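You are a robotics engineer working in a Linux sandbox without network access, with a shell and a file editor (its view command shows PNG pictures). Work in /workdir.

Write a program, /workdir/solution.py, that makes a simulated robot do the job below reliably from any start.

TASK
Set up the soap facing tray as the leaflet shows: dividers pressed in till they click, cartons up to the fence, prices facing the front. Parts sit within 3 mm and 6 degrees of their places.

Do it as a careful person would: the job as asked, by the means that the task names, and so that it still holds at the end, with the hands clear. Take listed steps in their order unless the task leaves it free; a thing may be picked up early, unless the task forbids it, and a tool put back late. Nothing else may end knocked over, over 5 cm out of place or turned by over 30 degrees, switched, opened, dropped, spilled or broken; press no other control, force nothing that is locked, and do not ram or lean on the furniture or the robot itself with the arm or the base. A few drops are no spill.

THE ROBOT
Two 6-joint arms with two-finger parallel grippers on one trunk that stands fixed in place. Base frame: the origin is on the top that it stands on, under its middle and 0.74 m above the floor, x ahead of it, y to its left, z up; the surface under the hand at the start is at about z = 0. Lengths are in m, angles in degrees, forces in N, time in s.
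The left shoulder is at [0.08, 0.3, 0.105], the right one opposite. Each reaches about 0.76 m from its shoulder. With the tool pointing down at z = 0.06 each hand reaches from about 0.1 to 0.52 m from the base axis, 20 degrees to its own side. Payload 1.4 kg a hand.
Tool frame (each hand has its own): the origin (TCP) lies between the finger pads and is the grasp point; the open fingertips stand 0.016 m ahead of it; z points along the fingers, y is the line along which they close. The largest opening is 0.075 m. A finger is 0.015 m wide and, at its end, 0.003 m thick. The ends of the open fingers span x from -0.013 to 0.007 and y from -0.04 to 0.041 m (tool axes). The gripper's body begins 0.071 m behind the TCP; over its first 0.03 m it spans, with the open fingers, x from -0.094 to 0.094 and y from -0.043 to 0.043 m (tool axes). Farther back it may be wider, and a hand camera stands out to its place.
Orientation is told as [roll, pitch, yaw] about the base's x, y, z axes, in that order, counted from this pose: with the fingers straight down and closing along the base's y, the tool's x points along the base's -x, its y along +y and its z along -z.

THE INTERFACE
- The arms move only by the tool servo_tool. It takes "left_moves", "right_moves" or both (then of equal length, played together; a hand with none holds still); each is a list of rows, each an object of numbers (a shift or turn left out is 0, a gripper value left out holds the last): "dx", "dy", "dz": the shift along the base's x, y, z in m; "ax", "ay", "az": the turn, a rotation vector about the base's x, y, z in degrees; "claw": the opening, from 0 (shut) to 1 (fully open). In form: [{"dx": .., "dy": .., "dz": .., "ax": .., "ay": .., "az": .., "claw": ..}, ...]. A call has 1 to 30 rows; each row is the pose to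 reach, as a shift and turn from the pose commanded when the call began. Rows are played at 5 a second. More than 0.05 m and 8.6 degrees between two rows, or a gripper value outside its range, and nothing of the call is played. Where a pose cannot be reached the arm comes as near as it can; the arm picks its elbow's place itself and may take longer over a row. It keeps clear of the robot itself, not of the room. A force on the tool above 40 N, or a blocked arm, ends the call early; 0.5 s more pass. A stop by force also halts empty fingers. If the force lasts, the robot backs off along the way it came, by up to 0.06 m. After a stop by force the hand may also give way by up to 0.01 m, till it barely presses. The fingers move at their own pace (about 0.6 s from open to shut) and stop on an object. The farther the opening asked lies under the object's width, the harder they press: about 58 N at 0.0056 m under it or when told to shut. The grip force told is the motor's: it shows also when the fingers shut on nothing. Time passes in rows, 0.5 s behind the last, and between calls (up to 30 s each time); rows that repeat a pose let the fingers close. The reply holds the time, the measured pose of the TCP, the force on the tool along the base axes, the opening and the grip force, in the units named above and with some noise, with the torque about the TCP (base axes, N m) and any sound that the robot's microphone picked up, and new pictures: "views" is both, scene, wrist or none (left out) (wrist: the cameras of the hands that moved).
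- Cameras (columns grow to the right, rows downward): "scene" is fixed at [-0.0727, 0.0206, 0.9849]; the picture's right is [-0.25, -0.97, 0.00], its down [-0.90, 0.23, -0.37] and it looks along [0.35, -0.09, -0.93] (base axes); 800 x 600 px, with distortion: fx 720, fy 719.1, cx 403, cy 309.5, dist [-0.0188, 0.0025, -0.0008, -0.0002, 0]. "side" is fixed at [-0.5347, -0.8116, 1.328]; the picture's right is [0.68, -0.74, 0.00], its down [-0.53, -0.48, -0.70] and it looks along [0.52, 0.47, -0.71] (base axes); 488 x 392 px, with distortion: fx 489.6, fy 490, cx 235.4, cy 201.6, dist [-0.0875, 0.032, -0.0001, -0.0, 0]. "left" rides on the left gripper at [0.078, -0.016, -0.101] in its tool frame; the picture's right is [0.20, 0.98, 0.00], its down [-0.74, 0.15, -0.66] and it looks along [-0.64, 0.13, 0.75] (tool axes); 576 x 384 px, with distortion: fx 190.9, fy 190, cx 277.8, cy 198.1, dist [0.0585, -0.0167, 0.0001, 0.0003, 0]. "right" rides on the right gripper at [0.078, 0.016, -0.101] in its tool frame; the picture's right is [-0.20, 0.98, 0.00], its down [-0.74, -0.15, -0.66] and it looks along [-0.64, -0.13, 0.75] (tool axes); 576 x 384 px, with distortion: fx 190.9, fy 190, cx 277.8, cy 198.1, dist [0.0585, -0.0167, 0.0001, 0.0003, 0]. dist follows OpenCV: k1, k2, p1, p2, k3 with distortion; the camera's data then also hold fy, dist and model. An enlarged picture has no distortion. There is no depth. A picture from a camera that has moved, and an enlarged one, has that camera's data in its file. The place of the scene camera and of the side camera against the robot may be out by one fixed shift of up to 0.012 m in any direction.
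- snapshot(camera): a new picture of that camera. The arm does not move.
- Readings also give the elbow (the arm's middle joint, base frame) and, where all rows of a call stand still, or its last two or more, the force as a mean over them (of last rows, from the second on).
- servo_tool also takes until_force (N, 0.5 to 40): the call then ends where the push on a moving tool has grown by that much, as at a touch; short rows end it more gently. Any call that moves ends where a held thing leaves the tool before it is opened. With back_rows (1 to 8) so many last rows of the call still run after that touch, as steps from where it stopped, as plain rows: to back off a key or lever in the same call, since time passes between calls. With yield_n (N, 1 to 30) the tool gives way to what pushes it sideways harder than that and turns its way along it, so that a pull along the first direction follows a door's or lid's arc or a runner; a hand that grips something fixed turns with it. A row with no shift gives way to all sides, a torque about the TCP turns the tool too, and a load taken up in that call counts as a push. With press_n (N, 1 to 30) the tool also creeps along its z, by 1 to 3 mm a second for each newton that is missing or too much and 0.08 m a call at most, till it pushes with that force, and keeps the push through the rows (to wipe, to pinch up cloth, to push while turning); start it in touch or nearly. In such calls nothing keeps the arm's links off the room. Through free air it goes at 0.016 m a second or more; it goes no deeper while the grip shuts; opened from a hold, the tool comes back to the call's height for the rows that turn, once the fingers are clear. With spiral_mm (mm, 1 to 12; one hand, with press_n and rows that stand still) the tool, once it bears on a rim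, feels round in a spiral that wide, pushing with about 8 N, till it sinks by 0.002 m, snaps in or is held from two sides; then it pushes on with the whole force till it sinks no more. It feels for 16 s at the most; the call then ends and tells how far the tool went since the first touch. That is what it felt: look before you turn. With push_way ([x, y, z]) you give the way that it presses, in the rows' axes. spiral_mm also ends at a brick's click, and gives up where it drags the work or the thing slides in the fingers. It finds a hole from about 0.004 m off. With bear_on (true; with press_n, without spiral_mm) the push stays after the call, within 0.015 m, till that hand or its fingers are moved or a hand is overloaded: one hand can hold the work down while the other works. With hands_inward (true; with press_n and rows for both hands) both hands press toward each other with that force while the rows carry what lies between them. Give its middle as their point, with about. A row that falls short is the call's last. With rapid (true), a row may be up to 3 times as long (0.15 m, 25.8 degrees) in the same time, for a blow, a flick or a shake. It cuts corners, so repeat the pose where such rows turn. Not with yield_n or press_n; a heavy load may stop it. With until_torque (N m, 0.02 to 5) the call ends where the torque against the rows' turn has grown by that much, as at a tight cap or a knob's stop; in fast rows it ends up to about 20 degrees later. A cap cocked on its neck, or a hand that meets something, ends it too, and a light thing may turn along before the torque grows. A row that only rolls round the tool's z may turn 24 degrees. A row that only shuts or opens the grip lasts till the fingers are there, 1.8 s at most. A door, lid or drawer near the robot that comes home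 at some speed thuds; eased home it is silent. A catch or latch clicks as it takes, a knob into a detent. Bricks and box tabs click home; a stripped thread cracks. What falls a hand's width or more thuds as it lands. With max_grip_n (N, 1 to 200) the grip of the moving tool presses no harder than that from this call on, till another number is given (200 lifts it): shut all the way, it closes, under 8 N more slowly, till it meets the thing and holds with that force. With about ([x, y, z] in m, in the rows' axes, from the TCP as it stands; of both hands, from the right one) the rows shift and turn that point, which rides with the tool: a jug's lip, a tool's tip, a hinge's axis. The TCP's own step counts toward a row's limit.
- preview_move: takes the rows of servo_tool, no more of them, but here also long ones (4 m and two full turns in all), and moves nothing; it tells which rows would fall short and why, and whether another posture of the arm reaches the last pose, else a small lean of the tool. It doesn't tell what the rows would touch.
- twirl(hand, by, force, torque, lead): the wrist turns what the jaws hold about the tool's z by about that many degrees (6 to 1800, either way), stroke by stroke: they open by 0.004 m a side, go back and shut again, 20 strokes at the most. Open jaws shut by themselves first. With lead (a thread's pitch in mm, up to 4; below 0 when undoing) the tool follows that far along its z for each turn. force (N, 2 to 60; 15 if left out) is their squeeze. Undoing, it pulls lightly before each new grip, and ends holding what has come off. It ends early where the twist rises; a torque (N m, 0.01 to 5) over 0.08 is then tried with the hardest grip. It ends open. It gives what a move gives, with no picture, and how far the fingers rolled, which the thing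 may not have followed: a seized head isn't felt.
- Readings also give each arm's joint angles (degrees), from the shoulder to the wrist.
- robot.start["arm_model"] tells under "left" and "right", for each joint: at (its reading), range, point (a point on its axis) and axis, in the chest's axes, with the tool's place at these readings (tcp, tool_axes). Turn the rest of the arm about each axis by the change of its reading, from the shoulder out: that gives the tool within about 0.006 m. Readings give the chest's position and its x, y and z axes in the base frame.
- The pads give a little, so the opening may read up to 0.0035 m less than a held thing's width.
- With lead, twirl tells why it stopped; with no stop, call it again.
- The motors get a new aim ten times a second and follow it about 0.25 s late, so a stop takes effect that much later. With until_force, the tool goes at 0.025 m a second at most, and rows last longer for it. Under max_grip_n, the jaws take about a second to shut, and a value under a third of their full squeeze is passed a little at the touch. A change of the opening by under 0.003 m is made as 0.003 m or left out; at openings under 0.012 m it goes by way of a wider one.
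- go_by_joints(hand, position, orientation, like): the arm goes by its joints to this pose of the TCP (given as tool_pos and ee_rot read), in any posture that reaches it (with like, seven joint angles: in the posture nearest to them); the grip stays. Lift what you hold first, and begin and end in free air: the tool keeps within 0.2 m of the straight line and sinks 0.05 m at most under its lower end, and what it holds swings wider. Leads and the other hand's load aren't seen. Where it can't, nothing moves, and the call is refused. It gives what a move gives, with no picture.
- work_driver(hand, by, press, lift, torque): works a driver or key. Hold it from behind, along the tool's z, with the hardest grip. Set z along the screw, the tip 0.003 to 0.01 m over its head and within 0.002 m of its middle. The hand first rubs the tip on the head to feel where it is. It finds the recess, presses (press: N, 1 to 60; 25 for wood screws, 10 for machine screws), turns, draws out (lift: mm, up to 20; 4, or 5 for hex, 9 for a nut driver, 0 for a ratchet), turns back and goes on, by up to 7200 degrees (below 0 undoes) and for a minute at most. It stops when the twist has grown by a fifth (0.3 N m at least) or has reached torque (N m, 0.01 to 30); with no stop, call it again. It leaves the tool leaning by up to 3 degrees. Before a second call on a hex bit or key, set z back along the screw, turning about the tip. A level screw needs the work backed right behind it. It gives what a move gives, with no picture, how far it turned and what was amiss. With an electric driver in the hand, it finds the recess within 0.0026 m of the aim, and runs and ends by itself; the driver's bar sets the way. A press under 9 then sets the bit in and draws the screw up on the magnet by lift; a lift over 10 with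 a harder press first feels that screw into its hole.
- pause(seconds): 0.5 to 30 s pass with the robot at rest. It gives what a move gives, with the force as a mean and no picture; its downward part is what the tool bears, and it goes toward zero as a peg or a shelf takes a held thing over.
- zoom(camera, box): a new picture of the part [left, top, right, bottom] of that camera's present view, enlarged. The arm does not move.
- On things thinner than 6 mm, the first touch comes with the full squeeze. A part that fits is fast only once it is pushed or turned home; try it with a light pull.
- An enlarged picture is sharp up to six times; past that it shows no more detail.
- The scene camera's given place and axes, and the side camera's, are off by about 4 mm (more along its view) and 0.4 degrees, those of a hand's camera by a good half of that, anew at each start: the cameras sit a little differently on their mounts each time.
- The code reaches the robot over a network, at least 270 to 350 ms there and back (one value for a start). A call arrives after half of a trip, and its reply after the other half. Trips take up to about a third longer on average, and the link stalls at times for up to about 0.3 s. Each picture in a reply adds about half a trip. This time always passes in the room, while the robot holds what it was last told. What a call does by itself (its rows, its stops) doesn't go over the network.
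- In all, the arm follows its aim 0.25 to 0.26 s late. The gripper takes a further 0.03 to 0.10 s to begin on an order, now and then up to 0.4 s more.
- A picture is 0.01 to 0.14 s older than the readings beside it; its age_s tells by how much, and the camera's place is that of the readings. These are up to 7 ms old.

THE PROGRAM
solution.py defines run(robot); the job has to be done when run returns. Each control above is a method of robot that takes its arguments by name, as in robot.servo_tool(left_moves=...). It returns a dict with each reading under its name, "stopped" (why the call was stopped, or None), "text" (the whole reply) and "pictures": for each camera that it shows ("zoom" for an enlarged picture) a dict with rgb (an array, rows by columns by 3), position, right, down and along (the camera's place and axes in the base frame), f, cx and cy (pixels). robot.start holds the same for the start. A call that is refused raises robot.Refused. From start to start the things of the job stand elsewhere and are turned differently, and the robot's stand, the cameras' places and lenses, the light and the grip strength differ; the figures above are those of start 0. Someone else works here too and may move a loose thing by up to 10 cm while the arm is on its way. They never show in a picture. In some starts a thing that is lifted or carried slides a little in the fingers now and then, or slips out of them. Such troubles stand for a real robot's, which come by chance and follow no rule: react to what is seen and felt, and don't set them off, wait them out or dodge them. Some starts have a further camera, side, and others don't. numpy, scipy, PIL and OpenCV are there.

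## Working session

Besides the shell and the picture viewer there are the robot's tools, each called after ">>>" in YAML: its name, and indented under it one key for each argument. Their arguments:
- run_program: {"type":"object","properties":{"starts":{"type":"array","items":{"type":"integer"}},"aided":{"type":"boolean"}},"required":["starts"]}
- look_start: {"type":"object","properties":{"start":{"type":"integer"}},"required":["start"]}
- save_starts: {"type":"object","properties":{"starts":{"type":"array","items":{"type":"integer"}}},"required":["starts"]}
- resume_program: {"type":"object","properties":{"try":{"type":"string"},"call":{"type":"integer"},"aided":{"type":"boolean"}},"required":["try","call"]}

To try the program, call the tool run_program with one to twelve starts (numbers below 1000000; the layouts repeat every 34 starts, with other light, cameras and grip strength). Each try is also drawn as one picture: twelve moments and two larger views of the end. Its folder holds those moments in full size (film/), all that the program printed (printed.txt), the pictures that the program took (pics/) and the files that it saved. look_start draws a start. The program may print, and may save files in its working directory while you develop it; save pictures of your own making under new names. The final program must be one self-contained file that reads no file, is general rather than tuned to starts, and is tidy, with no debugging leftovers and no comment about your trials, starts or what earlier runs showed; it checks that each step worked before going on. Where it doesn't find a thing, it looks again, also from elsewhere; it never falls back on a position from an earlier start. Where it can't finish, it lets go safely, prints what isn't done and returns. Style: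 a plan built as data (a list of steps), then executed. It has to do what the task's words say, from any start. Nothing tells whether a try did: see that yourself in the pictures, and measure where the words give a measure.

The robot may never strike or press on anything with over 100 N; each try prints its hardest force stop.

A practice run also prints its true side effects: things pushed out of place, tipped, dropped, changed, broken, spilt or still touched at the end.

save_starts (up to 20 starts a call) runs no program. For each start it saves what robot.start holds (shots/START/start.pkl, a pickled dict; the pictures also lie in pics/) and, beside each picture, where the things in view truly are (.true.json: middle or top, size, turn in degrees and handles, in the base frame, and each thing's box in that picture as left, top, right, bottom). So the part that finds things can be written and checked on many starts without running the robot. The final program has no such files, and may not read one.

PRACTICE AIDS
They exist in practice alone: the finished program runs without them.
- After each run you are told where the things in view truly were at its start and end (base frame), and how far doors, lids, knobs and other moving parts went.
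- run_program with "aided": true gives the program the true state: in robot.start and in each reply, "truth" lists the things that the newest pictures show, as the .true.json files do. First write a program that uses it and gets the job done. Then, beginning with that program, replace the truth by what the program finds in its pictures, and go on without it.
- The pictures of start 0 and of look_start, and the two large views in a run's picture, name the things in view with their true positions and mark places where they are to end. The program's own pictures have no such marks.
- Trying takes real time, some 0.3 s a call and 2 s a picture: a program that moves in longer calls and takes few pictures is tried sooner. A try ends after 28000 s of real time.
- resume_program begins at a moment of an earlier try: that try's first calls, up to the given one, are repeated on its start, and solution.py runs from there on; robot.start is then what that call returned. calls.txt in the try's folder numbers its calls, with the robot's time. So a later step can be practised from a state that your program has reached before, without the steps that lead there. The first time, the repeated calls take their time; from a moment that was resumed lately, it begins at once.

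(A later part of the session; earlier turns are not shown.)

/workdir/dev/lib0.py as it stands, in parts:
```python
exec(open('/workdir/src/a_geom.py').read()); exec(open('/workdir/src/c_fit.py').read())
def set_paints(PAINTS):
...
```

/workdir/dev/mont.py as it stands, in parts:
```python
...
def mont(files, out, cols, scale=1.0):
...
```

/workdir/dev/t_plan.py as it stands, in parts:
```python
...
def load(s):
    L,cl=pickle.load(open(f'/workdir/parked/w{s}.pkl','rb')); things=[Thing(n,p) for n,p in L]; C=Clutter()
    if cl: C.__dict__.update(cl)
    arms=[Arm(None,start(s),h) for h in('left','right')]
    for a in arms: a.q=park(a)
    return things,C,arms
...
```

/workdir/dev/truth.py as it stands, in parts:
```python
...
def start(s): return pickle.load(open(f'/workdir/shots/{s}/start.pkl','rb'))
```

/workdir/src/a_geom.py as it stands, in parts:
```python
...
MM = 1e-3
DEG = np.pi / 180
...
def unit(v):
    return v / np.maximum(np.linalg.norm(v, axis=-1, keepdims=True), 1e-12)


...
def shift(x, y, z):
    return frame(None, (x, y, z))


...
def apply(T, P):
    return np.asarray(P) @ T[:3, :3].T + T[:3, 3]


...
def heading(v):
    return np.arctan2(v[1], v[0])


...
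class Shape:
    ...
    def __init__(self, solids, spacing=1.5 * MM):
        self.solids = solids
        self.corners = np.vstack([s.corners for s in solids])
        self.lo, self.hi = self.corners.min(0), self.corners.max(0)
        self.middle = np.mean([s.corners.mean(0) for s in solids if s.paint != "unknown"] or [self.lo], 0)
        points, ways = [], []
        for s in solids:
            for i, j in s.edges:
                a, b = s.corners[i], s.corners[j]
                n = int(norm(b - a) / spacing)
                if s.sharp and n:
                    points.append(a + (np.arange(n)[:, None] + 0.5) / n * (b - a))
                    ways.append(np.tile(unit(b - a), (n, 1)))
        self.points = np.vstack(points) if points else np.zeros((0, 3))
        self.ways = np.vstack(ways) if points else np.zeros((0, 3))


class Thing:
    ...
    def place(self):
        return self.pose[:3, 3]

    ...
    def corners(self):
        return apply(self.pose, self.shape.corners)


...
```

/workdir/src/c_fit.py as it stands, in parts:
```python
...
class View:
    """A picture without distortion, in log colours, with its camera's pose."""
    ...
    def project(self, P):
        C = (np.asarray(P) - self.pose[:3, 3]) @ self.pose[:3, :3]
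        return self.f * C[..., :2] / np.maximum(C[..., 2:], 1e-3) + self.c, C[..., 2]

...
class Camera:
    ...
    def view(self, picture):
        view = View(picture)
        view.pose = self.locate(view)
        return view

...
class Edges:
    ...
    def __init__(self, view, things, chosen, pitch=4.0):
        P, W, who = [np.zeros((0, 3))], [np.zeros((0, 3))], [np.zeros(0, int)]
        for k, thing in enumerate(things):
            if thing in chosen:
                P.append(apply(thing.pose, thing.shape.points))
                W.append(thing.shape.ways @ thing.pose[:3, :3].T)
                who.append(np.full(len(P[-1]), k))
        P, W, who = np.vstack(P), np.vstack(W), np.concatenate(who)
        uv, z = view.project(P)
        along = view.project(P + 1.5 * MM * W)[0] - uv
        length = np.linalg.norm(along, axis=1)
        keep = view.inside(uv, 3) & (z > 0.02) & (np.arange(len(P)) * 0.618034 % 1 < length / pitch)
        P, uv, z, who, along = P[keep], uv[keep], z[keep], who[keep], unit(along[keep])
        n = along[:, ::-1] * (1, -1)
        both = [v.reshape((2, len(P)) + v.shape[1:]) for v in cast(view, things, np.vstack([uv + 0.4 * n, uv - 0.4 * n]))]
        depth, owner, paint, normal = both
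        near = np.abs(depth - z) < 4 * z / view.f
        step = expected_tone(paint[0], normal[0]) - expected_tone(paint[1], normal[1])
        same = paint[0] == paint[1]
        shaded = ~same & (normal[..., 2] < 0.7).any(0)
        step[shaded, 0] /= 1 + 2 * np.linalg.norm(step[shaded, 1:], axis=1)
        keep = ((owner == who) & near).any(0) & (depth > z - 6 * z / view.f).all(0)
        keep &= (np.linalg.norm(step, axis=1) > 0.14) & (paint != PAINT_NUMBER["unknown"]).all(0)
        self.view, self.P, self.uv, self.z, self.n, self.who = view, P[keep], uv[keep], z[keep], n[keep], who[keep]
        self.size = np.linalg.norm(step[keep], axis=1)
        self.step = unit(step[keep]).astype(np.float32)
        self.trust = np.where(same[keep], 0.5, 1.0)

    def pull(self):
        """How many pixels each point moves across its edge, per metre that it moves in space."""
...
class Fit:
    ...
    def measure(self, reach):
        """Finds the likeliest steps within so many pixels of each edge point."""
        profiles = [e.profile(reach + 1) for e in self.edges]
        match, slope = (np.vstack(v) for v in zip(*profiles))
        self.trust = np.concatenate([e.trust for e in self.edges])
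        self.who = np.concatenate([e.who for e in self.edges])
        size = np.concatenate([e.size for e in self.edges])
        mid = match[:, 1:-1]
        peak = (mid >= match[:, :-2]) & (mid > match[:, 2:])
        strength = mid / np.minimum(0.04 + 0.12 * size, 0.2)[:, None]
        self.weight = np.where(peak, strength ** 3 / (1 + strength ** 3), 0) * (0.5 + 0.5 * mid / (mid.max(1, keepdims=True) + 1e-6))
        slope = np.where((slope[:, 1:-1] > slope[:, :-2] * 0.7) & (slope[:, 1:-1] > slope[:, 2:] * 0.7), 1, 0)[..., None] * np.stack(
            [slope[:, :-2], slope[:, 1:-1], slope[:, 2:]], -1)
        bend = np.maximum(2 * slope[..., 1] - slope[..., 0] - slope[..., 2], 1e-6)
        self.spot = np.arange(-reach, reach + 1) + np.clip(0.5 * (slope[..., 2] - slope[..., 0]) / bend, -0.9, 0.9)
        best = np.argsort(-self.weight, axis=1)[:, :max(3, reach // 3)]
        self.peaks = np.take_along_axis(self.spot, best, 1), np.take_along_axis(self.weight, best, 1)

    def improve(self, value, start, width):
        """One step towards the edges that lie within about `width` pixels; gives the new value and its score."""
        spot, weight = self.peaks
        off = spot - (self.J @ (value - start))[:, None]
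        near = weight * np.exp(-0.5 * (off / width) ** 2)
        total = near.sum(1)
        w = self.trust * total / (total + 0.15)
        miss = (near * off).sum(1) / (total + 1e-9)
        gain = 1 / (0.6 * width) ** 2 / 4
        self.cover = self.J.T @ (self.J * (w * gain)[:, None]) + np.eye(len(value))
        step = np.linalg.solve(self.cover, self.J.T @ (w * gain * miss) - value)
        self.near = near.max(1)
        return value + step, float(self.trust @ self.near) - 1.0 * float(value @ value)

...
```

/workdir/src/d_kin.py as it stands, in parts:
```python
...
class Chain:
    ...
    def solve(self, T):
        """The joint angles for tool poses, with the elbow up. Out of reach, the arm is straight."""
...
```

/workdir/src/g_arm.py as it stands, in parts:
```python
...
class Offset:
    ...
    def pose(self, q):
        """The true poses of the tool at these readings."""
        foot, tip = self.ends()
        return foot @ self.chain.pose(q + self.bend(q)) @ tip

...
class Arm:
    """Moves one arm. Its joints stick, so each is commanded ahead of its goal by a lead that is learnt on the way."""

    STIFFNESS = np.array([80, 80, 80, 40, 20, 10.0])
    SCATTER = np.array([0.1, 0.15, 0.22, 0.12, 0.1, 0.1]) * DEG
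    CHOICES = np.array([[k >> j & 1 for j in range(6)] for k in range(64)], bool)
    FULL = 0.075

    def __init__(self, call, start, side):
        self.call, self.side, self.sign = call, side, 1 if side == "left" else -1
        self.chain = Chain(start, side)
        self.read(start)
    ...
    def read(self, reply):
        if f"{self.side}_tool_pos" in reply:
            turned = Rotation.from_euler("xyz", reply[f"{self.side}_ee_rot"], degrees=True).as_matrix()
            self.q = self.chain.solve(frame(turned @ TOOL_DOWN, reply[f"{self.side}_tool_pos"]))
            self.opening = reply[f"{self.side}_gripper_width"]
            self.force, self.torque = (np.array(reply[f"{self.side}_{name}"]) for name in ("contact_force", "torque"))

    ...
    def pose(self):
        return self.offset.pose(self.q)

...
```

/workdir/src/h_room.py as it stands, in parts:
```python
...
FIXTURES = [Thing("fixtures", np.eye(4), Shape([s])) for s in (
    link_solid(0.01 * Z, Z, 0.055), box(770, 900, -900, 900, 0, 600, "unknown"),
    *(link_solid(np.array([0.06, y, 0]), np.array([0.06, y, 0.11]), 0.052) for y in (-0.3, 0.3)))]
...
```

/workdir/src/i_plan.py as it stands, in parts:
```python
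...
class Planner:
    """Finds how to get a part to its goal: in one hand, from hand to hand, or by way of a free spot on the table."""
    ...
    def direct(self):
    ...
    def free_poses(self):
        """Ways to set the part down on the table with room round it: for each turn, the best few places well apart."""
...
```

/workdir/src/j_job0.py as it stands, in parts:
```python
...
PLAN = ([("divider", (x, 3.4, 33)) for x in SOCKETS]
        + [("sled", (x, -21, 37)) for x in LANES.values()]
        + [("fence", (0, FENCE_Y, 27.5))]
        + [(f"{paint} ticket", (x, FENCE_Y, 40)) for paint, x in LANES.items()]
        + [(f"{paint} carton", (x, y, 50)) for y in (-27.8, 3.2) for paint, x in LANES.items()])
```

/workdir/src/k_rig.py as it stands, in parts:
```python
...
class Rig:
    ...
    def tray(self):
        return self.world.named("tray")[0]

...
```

View /workdir/v/a.png

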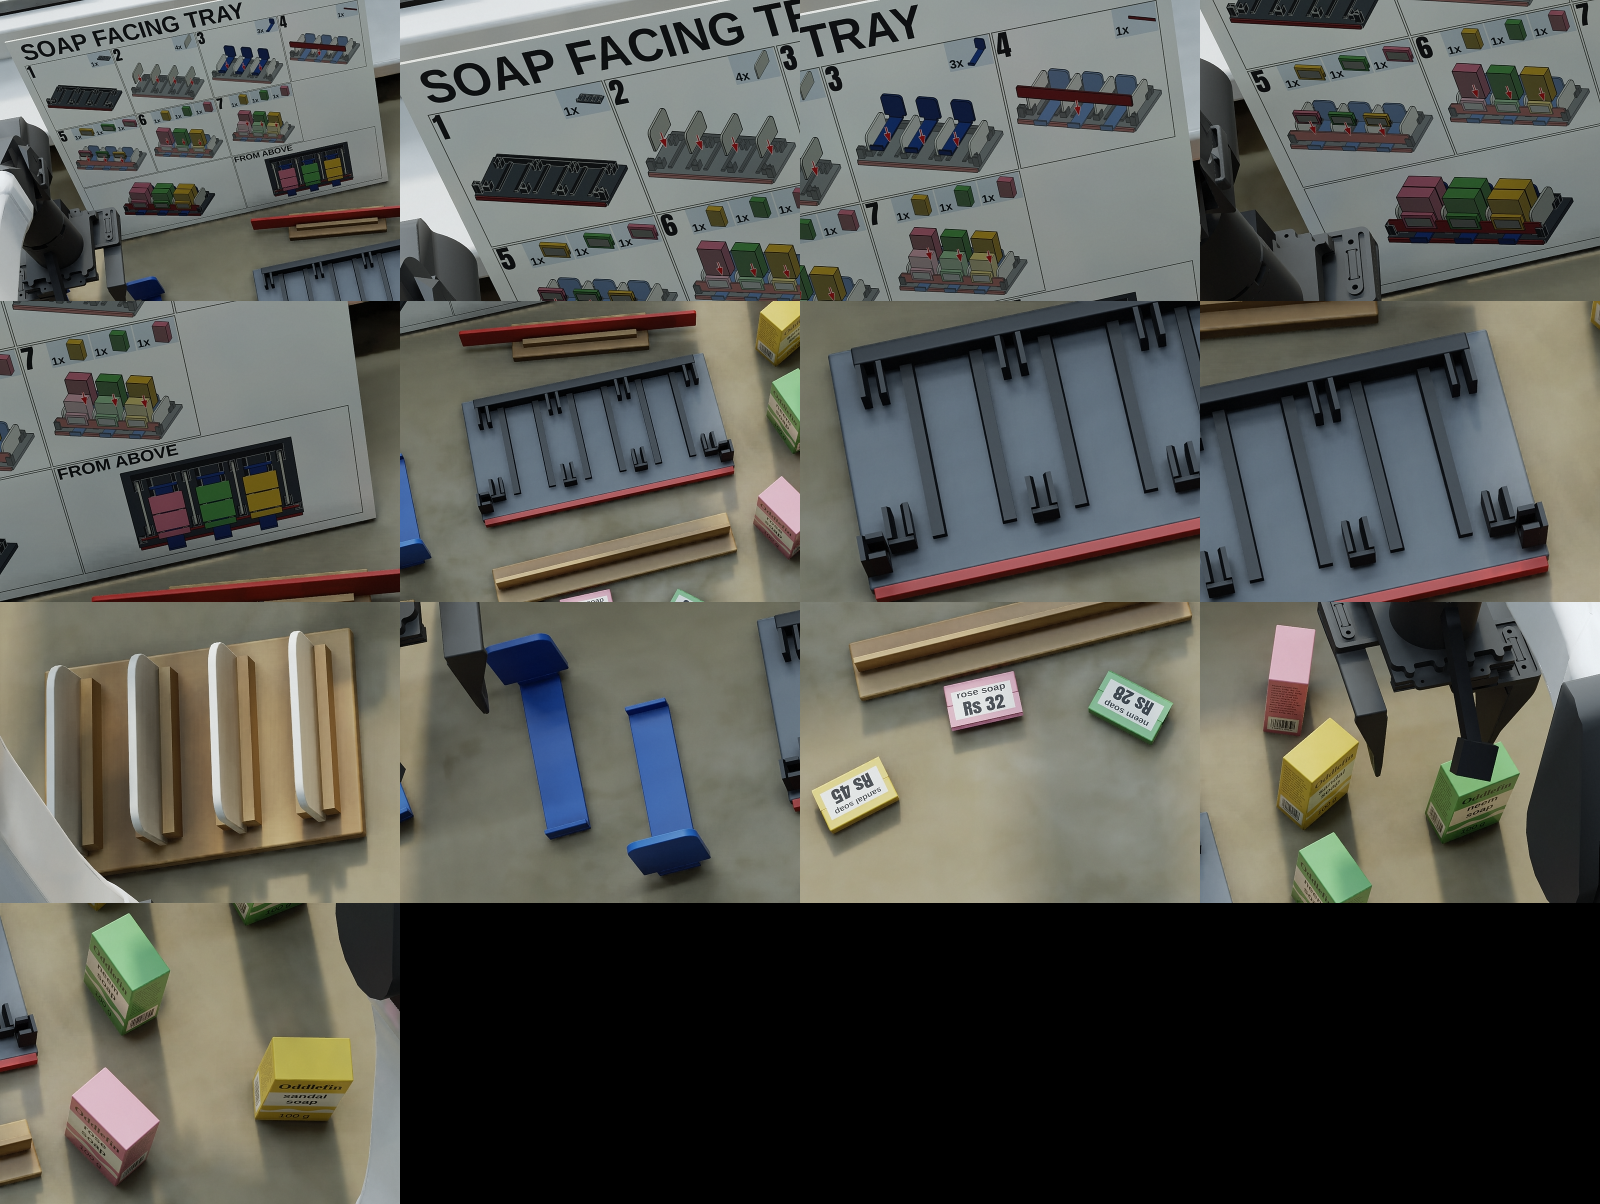

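```bash
cd /workdir && df -h . | tail -1 && python - <<'E'
import re
def sub(f,a,b,n=1):
    s=open(f).read(); assert s.count(a)>=1,(f,a); open(f,'w').write(s.replace(a,b) if n==0 else s.replace(a,b,n))
sub('src/g_arm.py','[80, 80, 80, 40, 20, 10.0]','[80, 80, 80, 10, 10, 10.0]')
sub('src/a_geom.py','''        self.ways = np.vstack(ways) if points else np.zeros((0, 3))
''','''        self.ways = np.vstack(ways) if points else np.zeros((0, 3))
        self.lines = np.repeat(np.arange(len(points)), [len(p) for p in points])
''')
sub('src/c_fit.py','''        P, W, who = [np.zeros((0, 3))], [np.zeros((0, 3))], [np.zeros(0, int)]
''','''        P, W, who, line = [np.zeros((0, 3))], [np.zeros((0, 3))], [np.zeros(0, int)], [np.zeros(0, int)]
''')
sub('src/c_fit.py','''                who.append(np.full(len(P[-1]), k))
        P, W, who = np.vstack(P), np.vstack(W), np.concatenate(who)
''','''                who.append(np.full(len(P[-1]), k))
                line.append(thing.shape.lines + 10000 * k)
        P, W, who, line = np.vstack(P), np.vstack(W), np.concatenate(who), np.concatenate(line)
''')
sub('src/c_fit.py','P, uv, z, who, along = P[keep], uv[keep], z[keep], who[keep], unit(along[keep])','P, uv, z, who, line, along = P[keep], uv[keep], z[keep], who[keep], line[keep], unit(along[keep])')
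sub('src/c_fit.py','''        self.trust = np.where(same[keep], 0.5, 1.0)
''','''        self.trust = np.where(same[keep], 0.5, 1.0)
        self.first = np.diff(line[keep], prepend=-1) > 0
''')
sub('src/c_fit.py','''        self.who = np.concatenate([e.who for e in self.edges])
''','''        self.who = np.concatenate([e.who for e in self.edges])
        self.firsts = np.flatnonzero(np.concatenate([e.first for e in self.edges]))
        self.firmness = np.concatenate([1 / (0.3 ** 2 + (0.15 * MM * e.view.f / e.z[e.first]) ** 2) for e in self.edges])
''')
sub('src/c_fit.py','''        """One step towards the edges that lie within about `width` pixels; gives the new value and its score."""''',
'''        """One step towards the edges that lie within about `width` pixels; gives the new value and its score.

        The points of one edge share an error, so a long edge counts for little more than a short one."""''')
sub('src/c_fit.py','''        w = self.trust * total / (total + 0.15)
        miss = (near * off).sum(1) / (total + 1e-9)
        gain = 1 / (0.6 * width) ** 2 / 4
        self.cover = self.J.T @ (self.J * (w * gain)[:, None]) + np.eye(len(value))
        step = np.linalg.solve(self.cover, self.J.T @ (w * gain * miss) - value)
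''','''        gain = self.trust * total / (total + 0.15) / (1.2 * width) ** 2
        rows = np.c_[self.J, (near * off).sum(1) / (total + 1e-9)]
        sums = np.add.reduceat(rows * gain[:, None], self.firsts)
        normal = rows.T @ (rows * gain[:, None]) - sums.T @ (sums / (self.firmness + np.add.reduceat(gain, self.firsts))[:, None])
        self.cover = normal[:-1, :-1] + np.eye(len(value))
        step = np.linalg.solve(self.cover, normal[:-1, -1] - value)
''')
E
cat dev/t_find.py dev/fake.py dev/worlds.py dev/plot.py; cat v/f1.txt | head -20
```

```text
/dev/vda        252G  3.0G   79G   4% /
from fake import *
def blockers(c):
    B=[]
    for h,cy in (('left',-16),('right',16)):
        ch=Chain(c.start,h); q,T=c.D[h]
        B+=[Thing('arm',np.eye(4),arm_shape(ch,q)),Thing('hand',T,Shape(body_solids(cy,.075)+[s for k in SIDES for s in finger_solids(k,.075,1)]))]
    return B
out=[]
for s in map(int,sys.argv[1:]):
    c=FakeCam(s); given=View(c.scene).given
    cam=Camera(lambda n,**a:getattr(c,n)(**a),'scene',c.scene,lambda v:given)
    v=cam.shot(); B=blockers(c); W=World(); t0=time.time(); S=W.search(cam,v,B); dt=time.time()-t0
    T=true_things(truth(s)); off=np.median([min((u.place-t.place for u in W.named(t.name)),key=norm) for t in T if W.named(t.name)],0)
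    msg=''
    for t in T:
        k=[u for u in W.named(t.name) if norm(u.place-off-t.place)<.014]
        if not k: msg+=f' MISS {t.name}({S.agreement(t,B)[1]:.1f})'
        else:
            a=wrap(heading(k[0].pose[:,0])-heading(t.pose[:,0]))/DEG
            if t.kind not in('sled','tray','ticket'): a=(a+90)%180-90
            if abs(a)>3: msg+=f' YAW {t.name} {a:.0f}'
    for u in W.things:
        if u.name not in('divider','rack','rail','stand','leaflet') and not [t for t in T if t.name==u.name and norm(u.place-off-t.place)<.014]: msg+=f' FALSE {u.name}'
    msg+=''.join(' no '+g[0] for g in GROUPS if not W.named(g[0]))
    print(s,f'{dt:.0f}s',c.zooms,msg,flush=True)
    im=overlay(v,W.things+B,W.things); im[~S.open]=im[~S.open]*.75; out.append(im)
mont(out[:6],'/workdir/v/a.png',min(3,len(out)),1 if len(out)==1 else .66)
for n in sorted({n for n,_ in SCORES}): print(n,np.round(sorted(s[0] for m,s in SCORES if m==n and s)[:4],2),end='; ')
print()
"""Offline stand-in for the scene camera, from the saved tiles."""
from lib import *
def dec(p): return {**p,'rgb':cv2.imdecode(p['rgb'],1)}
class FakeCam:
    def __init__(s,n):
        D=s.D=pickle.load(open(f'/workdir/parked/{n}.pkl','rb')); s.scene=dec(D['scene']); s.zooms=0
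        s.start={**D['start'],'pictures':{c:dec(p) for c,p in D['start']['pictures'].items()}}
        v=View(s.scene); s.k=k=3.2; s.big=cv2.resize(v.rgb,None,fx=k,fy=k,interpolation=cv2.INTER_CUBIC); s.f=v.f*k; s.c=(v.c+.5)*k-.5
        for p in D['tiles']:
            t=View(dec(p)); r=s.f/t.f; M=np.array([[r,0,s.c[0]-r*t.c[0]],[0,r,s.c[1]-r*t.c[1]]])
            w=cv2.warpAffine(t.rgb,M,s.big.shape[1::-1],flags=cv2.INTER_CUBIC); m=np.zeros(t.rgb.shape[:2],np.uint8); m[20:-20,20:-20]=1
            m=cv2.warpAffine(m,M,s.big.shape[1::-1],flags=cv2.INTER_NEAREST)>0; s.big[m]=w[m]
    def snapshot(s,camera): return {'pictures':{'scene':s.scene},'stopped':None}
    def zoom(s,camera,box):
        s.zooms+=1; l,t,r,b=box; z=800/(r-l); p={k:v for k,v in s.scene.items() if k not in('dist','fy')}
        p['f']=s.scene['f']*z; p['cx']=(s.scene['cx']+.5-l)*z-.5; p['cy']=(s.scene['cy']+.5-t)*z-.5; q=p['f']/s.f
        p['rgb']=cv2.warpAffine(s.big,np.array([[q,0,p['cx']-q*s.c[0]],[0,q,p['cy']-q*s.c[1]]]),(800,int((b-t)*z)),flags=cv2.INTER_CUBIC)
        return {'pictures':{'zoom':p},'stopped':None}
"""Worlds for all layouts: found things shifted onto the truth, missing ones from the truth."""
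from fake import *
class Plain(FakeCam):
    def __init__(s,n):
        s.start=start(n); s.scene=s.start['pictures']['scene']; s.zooms=0
        v=View(s.scene); s.big,s.f,s.c=v.rgb,v.f,v.c
for s in map(int,sys.argv[1:]):
    import os
    c=FakeCam(s) if os.path.exists(f'/workdir/parked/{s}.pkl') else Plain(s); given=View(c.scene).given
    arms=[Arm(None,c.start,h) for h in('left','right')]
    if hasattr(c,'D'):
        for a in arms: a.q=c.D[a.side][0]
    B=[t for a in arms for t in a.body()]
    cam=Camera(lambda n,**a:getattr(c,n)(**a),'scene',c.scene,lambda v:given); W=World(); S=W.search(cam,cam.shot(),B)
    T=true_things(truth(s)); off=np.median([min((u.place-t.place for u in W.named(t.name)),key=norm) for t in T if W.named(t.name)],0)
    out=[(t.name,t.pose) for t in T if t.name!='divider']+[(t.name,moved(t.pose,-off*(1,1,0))) for t in W.things if t.name in('divider','rack','rail','stand','leaflet')]
    pickle.dump((out,Clutter(S).__dict__ if hasattr(c,'D') else None),open(f'/workdir/parked/w{s}.pkl','wb')); print(s,len(out),end='; ',flush=True)
import numpy as np,cv2
def plot(series,title='',size=(420,300),lines=True):
    im=np.full((size[1],size[0],3),255,np.uint8); P=np.vstack([np.c_[x,y] for x,y in series]); lo,hi=P.min(0),P.max(0); hi=np.maximum(hi,lo+1e-6)
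    f=lambda x,y:np.c_[35+(np.asarray(x)-lo[0])/(hi[0]-lo[0])*(size[0]-45),size[1]-20-(np.asarray(y)-lo[1])/(hi[1]-lo[1])*(size[1]-40)].astype(np.int32)
    cv2.polylines(im,[f([lo[0],hi[0]],[0,0]),f([0,0],[lo[1],hi[1]])],False,(200,200,200))
    for (x,y),c in zip(series,[(255,0,0),(0,0,255),(0,150,0),(0,150,200),(150,0,150)]):
        p=f(x,y)
        if lines: cv2.polylines(im,[p],False,c)
        for u in p: cv2.circle(im,tuple(u),2,c,-1)
    for t,u in ((title,(60,12)),(f'{hi[1]:.2f}',(0,24)),(f'{lo[1]:.2f}',(0,size[1]-22)),(f'{lo[0]:.2f}',(30,size[1]-4)),(f'{hi[0]:.2f}',(size[0]-45,size[1]-4))): cv2.putText(im,t,u,0,.4,(0,0,0))
    return im
0 10s  d:L0.4 d:L0.6 d:L1.1 d:LR6.0 s:L0.7 s:L0.8 s:L2.3>R0.7 f:R0.8 t:RL2.3 t:LR2.2 t:LR2.2 c:L0.6 c:R0.6 c:R0.5 c:R1.2 c:R0.9 c:R0.6
1 9s  d:L0.4 d:L0.4 d:L1.5 d:FAIL s:L0.7 s:L1.0 s:L2.4>R0.6 f:R1.1 t:RL2.3 t:RL2.3 t:LR2.2 c:L0.7 c:R0.6 c:R0.5 c:R1.0 c:R0.8 c:R0.6
2 9s  d:L0.4 d:L0.4 d:L0.4 d:L0.5 s:L0.7 s:L0.7 s:L1.1 f:L0.6 t:LR3.5 t:RL2.2 t:LR2.2 c:L0.7 c:R1.0 c:R0.7 c:R3.5>L0.6 c:R1.5 c:R2.7>L0.8
3 8s  d:L0.4 d:L0.4 d:L0.5 d:L1.0 s:L0.7 s:L0.8 s:L2.4>R0.6 f:R1.1 t:R1.6 t:LR2.2 t:RL2.3 c:R1.0 c:R0.6 c:R0.6 c:R1.5 c:R1.1 c:R0.7
4 8s  d:L0.4 d:L0.4 d:L0.5 d:LR8.4 s:L0.7 s:L0.8 s:L1.4 f:R1.0 t:RL2.2 t:RL4.2 t:LR2.2 c:L0.9 c:R0.6 c:R0.6 c:R1.8 c:R0.9 c:R0.9
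5 9s  d:L0.4 d:L0.4 d:L0.4 d:L0.6 s:L0.5 s:L1.0 s:L5.6>R0.7 f:L0.8 t:RL2.2 t:RL2.3 t:RL2.3 c:L0.7 c:L0.9 c:R0.6 c:R2.9>L0.6 c:R1.5 c:R0.9
6 8s  d:L0.4 d:L0.4 d:L0.4 d:L0.8 s:L0.5 s:L0.7 s:L1.0 f:L0.6 t:RL4.4 t:RL4.2 t:LR2.2 c:L0.5 c:L0.7 c:R0.8 c:R2.7>L0.6 c:R1.9 c:R1.0
7 9s  d:R0.4 d:R0.4 d:R0.4 d:R0.5 s:R1.1 s:L2.5>R0.5 s:R2.5>R0.5 f:R0.6 t:FAIL t:LR2.4 t:LR2.6 c:R0.5 c:R0.5 c:R0.6 c:R2.8>R0.6 c:R0.6 c:R0.7
8 7s  d:L0.4 d:L0.4 d:L0.4 d:L0.7 s:L0.5 s:L0.7 s:L1.1 f:L0.8 t:RL2.2 t:LR2.3 t:LR2.5 c:L0.7 c:L0.7 c:R0.7 c:L1.5 c:R1.5 c:R1.0
9 8s  d:L0.4 d:L0.4 d:L0.6 d:FAIL s:L0.7 s:L0.8 s:L1.1 f:R0.9 t:RL3.1 t:RL2.3 t:RL2.3 c:R0.9 c:R0.6 c:R0.5 c:R1.5 c:R1.0 c:R0.9
10 8s  d:L0.4 d:L0.4 d:L0.6 d:L2.4 s:L0.7 s:L0.8 s:L2.5>R0.5 f:R1.0 t:RL4.3 t:LR2.2 t:LR2.2 c:L0.8 c:R0.6 c:R0.5 c:R1.1 c:R0.8 c:R0.6
11 8s  d:L0.4 d:L0.4 d:L0.4 d:L0.5 s:L0.7 s:L1.1 s:L0.7 f:L0.7 t:RL5.7 t:RL2.3 t:RL2.2 c:L0.6 c:R1.0 c:R0.8 c:L2.2 c:L1.5 c:R2.7>L0.8
12 7s  d:L0.4 d:L0.4 d:L0.5 d:LR5.9 s:L0.7 s:L0.7 s:L1.1 f:R1.3 t:RL2.4 t:LR2.9 t:RL2.3 c:R1.0 c:R0.7 c:R0.6 c:R1.6 c:R1.0 c:R0.9
13 9s  d:L0.4 d:L0.4 d:LR5.8 d:LR6.0 s:L0.7 s:L1.1 s:L1.7 f:L1.4 t:RL2.4 t:RL2.6 t:LR2.9 c:R0.8 c:R0.6 c:R0.5 c:R1.1 c:R0.9 c:R0.9
14 8s  d:L0.4 d:L0.4 d:L0.6 d:FAIL s:L0.6 s:L0.9 s:L2.5>R0.7 f:R1.3 t:RL4.3 t:RL4.8 t:RL2.2 c:L0.7 c:R0.7 c:R0.6 c:L2.3 c:R1.0 c:R0.7
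15 8s  d:L0.4 d:L0.4 d:L1.2 d:FAIL s:L0.6 s:L0.7 s:L1.9 f:L0.9 t:RL2.2 t:LR2.5 t:LR2.2 c:R0.9 c:R0.6 c:R0.5 c:R1.6 c:R0.9 c:R0.9
16 6s  d:L0.4 d:L0.4 d:L0.4 d:L0.5 s:L0.5 s:L0.6 s:L0.8 f:L0.9 t:RL2.8 t:R2.5 t:L2.5 c:L0.8 c:R1.0 c:R0.6 c:L1.5 c:R1.5 c:R1.0
```

```bash
cd /workdir && export OMP_NUM_THREADS=1 && (timeout 500 python dev/t_plan.py 1 9 14 15 18 20 > v/f1.txt 2>&1 & timeout 500 python dev/t_plan.py 21 7 24 33 0 5 > v/f2.txt 2>&1; wait); cat v/f1.txt v/f2.txt
```

```text
1 9s  d:L0.4 d:L0.4 d:L1.5 d:FAIL s:L0.7 s:L1.0 s:L2.4>R0.6 f:R1.1 t:RL2.3 t:RL2.3 t:LR2.2 c:L0.7 c:R0.6 c:R0.5 c:R1.0 c:R0.8 c:R0.6
9 7s  d:L0.4 d:L0.4 d:L0.6 d:FAIL s:L0.7 s:L0.8 s:L1.1 f:R0.9 t:RL3.1 t:RL2.3 t:RL2.3 c:R0.9 c:R0.6 c:R0.5 c:R1.5 c:R1.0 c:R0.9
14 7s  d:L0.4 d:L0.4 d:L0.6 d:FAIL s:L0.6 s:L0.9 s:L2.5>R0.7 f:R1.3 t:RL4.3 t:RL4.8 t:RL2.2 c:L0.7 c:R0.7 c:R0.6 c:L2.3 c:R1.0 c:R0.7
15 7s  d:L0.4 d:L0.4 d:L1.2 d:FAIL s:L0.6 s:L0.7 s:L1.9 f:L0.9 t:RL2.2 t:LR2.5 t:LR2.2 c:R0.9 c:R0.6 c:R0.5 c:R1.6 c:R0.9 c:R0.9
18 8s  d:L0.4 d:L0.4 d:L0.5 d:L0.9 s:L1.0 s:L2.4 s:FAIL f:L0.9 t:RL2.2 t:LR2.2 t:LR2.2 c:L0.7 c:R0.6 c:R0.9 c:R1.3 c:R0.9 c:R2.8>R0.7
20 7s  d:L0.4 d:L0.4 d:L0.6 d:R1.3 s:L0.7 s:L0.9 s:FAIL f:R0.7 t:RL3.4 t:LR2.3 t:LR2.2 c:L0.7 c:R0.6 c:R0.5 c:R1.0 c:R0.8 c:R0.7
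21 7s  d:L0.4 d:L0.4 d:L0.5 d:L0.9 s:FAIL s:FAIL s:FAIL f:R1.1 t:LR2.3 t:FAIL t:LR3.7 c:R0.9 c:R0.6 c:R0.6 c:R1.3 c:R0.9 c:R0.7
7 8s  d:R0.4 d:R0.4 d:R0.4 d:R0.5 s:R1.1 s:L2.5>R0.5 s:R2.5>R0.5 f:R0.6 t:FAIL t:LR2.4 t:LR2.6 c:R0.5 c:R0.5 c:R0.6 c:R2.8>R0.6 c:R0.6 c:R0.7
24 6s  d:L0.4 d:L0.4 d:L0.5 d:L0.9 s:L0.7 s:L1.0 s:L1.0 f:L0.9 t:RL2.3 t:FAIL t:RL2.3 c:R1.0 c:R0.6 c:R0.6 c:R1.5 c:R1.0 c:R0.7
33 7s  d:L0.4 d:L0.4 d:L0.4 d:L0.5 s:L0.5 s:L0.7 s:L1.0 f:L0.7 t:RL2.6 t:FAIL t:RL2.3 c:L0.6 c:L0.6 c:L0.7 c:L1.5 c:R2.1 c:R1.0
0 8s  d:L0.4 d:L0.6 d:L1.1 d:LR6.0 s:L0.7 s:L0.8 s:L2.3>R0.7 f:R0.8 t:RL2.3 t:LR2.2 t:LR2.2 c:L0.6 c:R0.6 c:R0.5 c:R1.2 c:R0.9 c:R0.6
5 9s  d:L0.4 d:L0.4 d:L0.4 d:L0.6 s:L0.5 s:L1.0 s:L5.6>R0.7 f:L0.8 t:RL2.2 t:RL2.3 t:RL2.3 c:L0.7 c:L0.9 c:R0.6 c:R2.9>L0.6 c:R1.5 c:R0.9
```

```bash
cd /workdir && export OMP_NUM_THREADS=1 && cat > dev/t_why.py <<'E'
from t_plan import *
def topview(things,C=None,mark=(),k=900):
    im=np.full((int(.68*k),int(1.1*k),3),235,np.uint8); f=lambda P:np.c_[(.55-P[:,1])*k,(.68-P[:,0])*k].astype(np.int32)
    if C is not None:
        for i,j in zip(*np.nonzero(C.height)): cv2.circle(im,tuple(f((np.array([[i,j]])*C.CELL+C.corner))[0]),3,(150,150,255),-1)
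    col=dict(pink=(200,150,255),green=(100,200,100),yellow=(0,220,240),blue=(220,90,30),red=(0,0,220),wood=(90,150,200),white=(255,255,255),black=(60,60,60),plate=(170,160,150),unknown=(200,200,200),label=(255,255,255))
    for t,s in sorted(((t,s) for t in things+FIXTURES[:1]+FIXTURES[2:] for s in t.shape.solids),key=lambda a:apply(a[0].pose,a[1].corners)[:,2].max()):
        if s.paint=='unknown' and t.kind=='carton': continue
        h=cv2.convexHull(f(apply(t.pose,s.corners))); cv2.fillConvexPoly(im,h,col[s.paint]); cv2.polylines(im,[h],True,(0,0,0))
    for t in mark: cv2.circle(im,tuple(f(t.place[None])[0]),30,(255,0,255),2)
    return im
if __name__=='__main__':
  ims=[]
  for arg in sys.argv[1:]:
    s,upto=map(int,arg.split(':'))
    things,C,arms=load(s); tray=[t for t in things if t.name=='tray'][0]; done=[]
    for n,(name,at) in enumerate(PLAN[:upto+1]):
        goal=tray.pose@shift(*np.array(at)*MM); free=[t for t in things if t.name==name and t not in done]
        P=min((Planner(arms,things,C,p,goal,[]) for p in free),key=lambda P:P.direct()[0]); part=P.part
        if n<upto: part.pose=goal; done.append(part)
    print(s,name,np.round(part.place,3),'yaw',round(heading(part.pose[:,0])/DEG),'rise',P.rise_in,P.rise_out,[(a.side,np.isfinite(P.takes[a].min(0)).sum(),round(P.takes[a].min(),1),np.isfinite(P.puts[a].min(0)).sum(),round(P.puts[a].min(),1)) for a in arms], len(P.free_poses()))
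    ims.append(topview(things,C,[part],480))
  mont(ims,'/workdir/v/a.png',3,1)
E
python dev/t_why.py 1:3 18:6 20:6 21:4 21:9 7:8 24:9 33:9 5:6
```

```text
1 divider [0.24 0.29 0.03] yaw -90 rise 0.03 0.036 [('left', np.int64(14), np.float64(0.0), np.int64(0), np.float64(inf)), ('right', np.int64(0), np.float64(inf), np.int64(20), np.float64(0.3))] 0
18 sled [0.48 0.34 0.03] yaw -96 rise 0.11999999999999997 0.05399999999999999 [('left', np.int64(0), np.float64(inf), np.int64(7), np.float64(0.6)), ('right', np.int64(0), np.float64(inf), np.int64(13), np.float64(0.4))] 60
20 sled [0.57 0.36 0.03] yaw -88 rise 0.03 0.05399999999999999 [('left', np.int64(0), np.float64(inf), np.int64(5), np.float64(0.7)), ('right', np.int64(0), np.float64(inf), np.int64(15), np.float64(0.4))] 60
21 sled [0.45 0.34 0.03] yaw -98 rise 0.11999999999999997 0.05399999999999999 [('left', np.int64(0), np.float64(inf), np.int64(15), np.float64(0.5)), ('right', np.int64(0), np.float64(inf), np.int64(10), np.float64(0.6))] 60
21 green ticket [ 0.53 -0.23  0.01] yaw 79 rise 0.08999999999999998 0.041999999999999996 [('left', np.int64(0), np.float64(inf), np.int64(19), np.float64(0.4)), ('right', np.int64(0), np.float64(inf), np.int64(18), np.float64(0.3))] 60
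7 pink ticket [ 0.29 -0.35  0.01] yaw 11 rise 0.03 0.041999999999999996 [('left', np.int64(0), np.float64(inf), np.int64(0), np.float64(inf)), ('right', np.int64(0), np.float64(inf), np.int64(16), np.float64(0.4))] 60
24 green ticket [ 0.37 -0.16  0.01] yaw 0 rise 0.03 0.041999999999999996 [('left', np.int64(0), np.float64(inf), np.int64(16), np.float64(0.4)), ('right', np.int64(0), np.float64(inf), np.int64(18), np.float64(0.4))] 60
33 green ticket [ 0.34 -0.28  0.01] yaw -103 rise 0.03 0.041999999999999996 [('left', np.int64(0), np.float64(inf), np.int64(20), np.float64(0.3)), ('right', np.int64(29), np.float64(0.5), np.int64(18), np.float64(0.4))] 60
5 sled [0.64 0.46 0.03] yaw 70 rise 0.03 0.05399999999999999 [('left', np.int64(5), np.float64(2.7), np.int64(10), np.float64(0.5)), ('right', np.int64(0), np.float64(inf), np.int64(9), np.float64(0.6))] 60
```

View /workdir/v/a.png

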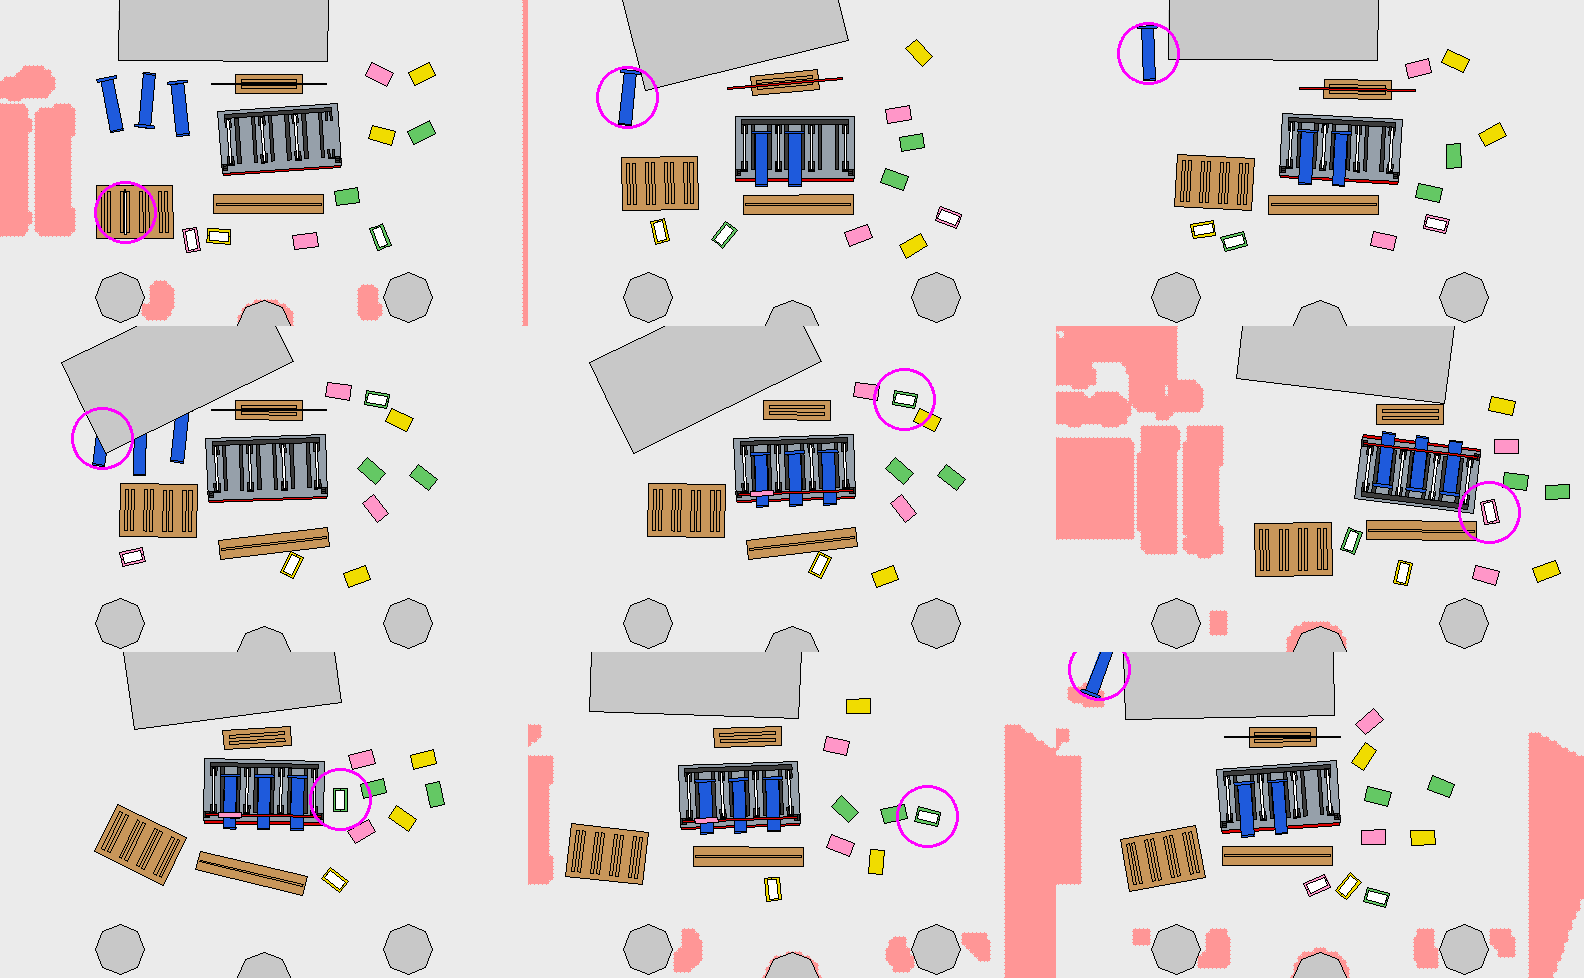

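```bash
cd /workdir && export OMP_NUM_THREADS=1 && cat > dev/t_leaf.py <<'E'
from t_plan import *
ims=[];ys=[]
for s in range(34):
    things,C,arms=load(s); L=[t for t in things if t.name=='leaflet']
    ys.append((s,*([round(heading(L[0].pose[:,0])/DEG),*np.round(L[0].place[:2],2).tolist()] if L else [])))
    if s in map(int,sys.argv[1:]):
        v=View(start(s)['pictures']['scene']); im=v.rgb[...,::-1].copy()
        for t in L:
            for so in t.shape.solids:
                for i,j in so.edges: cv2.line(im,*[tuple(np.rint(v.project(apply(t.pose,so.corners[k]))[0]).astype(int)) for k in(i,j)],(255,0,255))
        ims.append(im[:380])
print(ys); mont(ims,'/workdir/v/a.png',3,.66)
E
python dev/t_leaf.py 7 24 18 21 20 5; ls parked
```

```text
[(0, -86, 0.56, 0.09), (1, -90, 0.55, 0.08), (2, -88, 0.55, 0.21), (3, -91, 0.56, 0.09), (4, -92, 0.55, 0.13), (5, -89, 0.54, 0.19), (6, -88, 0.55, 0.2), (7, -97, 0.55, -0.04), (8, -91, 0.56, 0.22), (9, -91, 0.56, 0.18), (10, -93, 0.56, 0.1), (11, -91, 0.57, 0.2), (12, -95, 0.57, 0.1), (13, -89, 0.56, 0.01), (14, -88, 0.55, 0.1), (15, -90, 0.56, 0.08), (16, -92, 0.55, 0.26), (17, -88, 0.55, 0.1), (18, -76, 0.54, 0.09), (19, -91, 0.56, 0.01), (20, -90, 0.55, 0.1), (21, -64, 0.51, 0.13), (22, -90, 0.55, 0.16), (23, -90, 0.56, 0.2), (24, -82, 0.55, 0.05), (25, -88, 0.56, 0.07), (26, -87, 0.56, 0.07), (27, -90, 0.56, 0.06), (28, -91, 0.55, 0.08), (29, -92, 0.56, 0.08), (30, -93, 0.57, 0.22), (31, -90, 0.56, 0.1), (32, -92, 0.55, 0.21), (33, -92, 0.55, 0.2)]
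0.pkl
1.pkl
10.pkl
13.pkl
15.pkl
2.pkl
25.pkl
3.pkl
33.pkl
4.pkl
5.pkl
6.pkl
7.pkl
8.pkl
w0.pkl
w1.pkl
w10.pkl
w11.pkl
w12.pkl
w13.pkl
w14.pkl
w15.pkl
w16.pkl
w17.pkl
w18.pkl
w19.pkl
w2.pkl
w20.pkl
w21.pkl
w22.pkl
w23.pkl
w24.pkl
w25.pkl
w26.pkl
w27.pkl
w28.pkl
w29.pkl
w3.pkl
w30.pkl
w31.pkl
w32.pkl
w33.pkl
w4.pkl
w5.pkl
w6.pkl
w7.pkl
w8.pkl
w9.pkl
```

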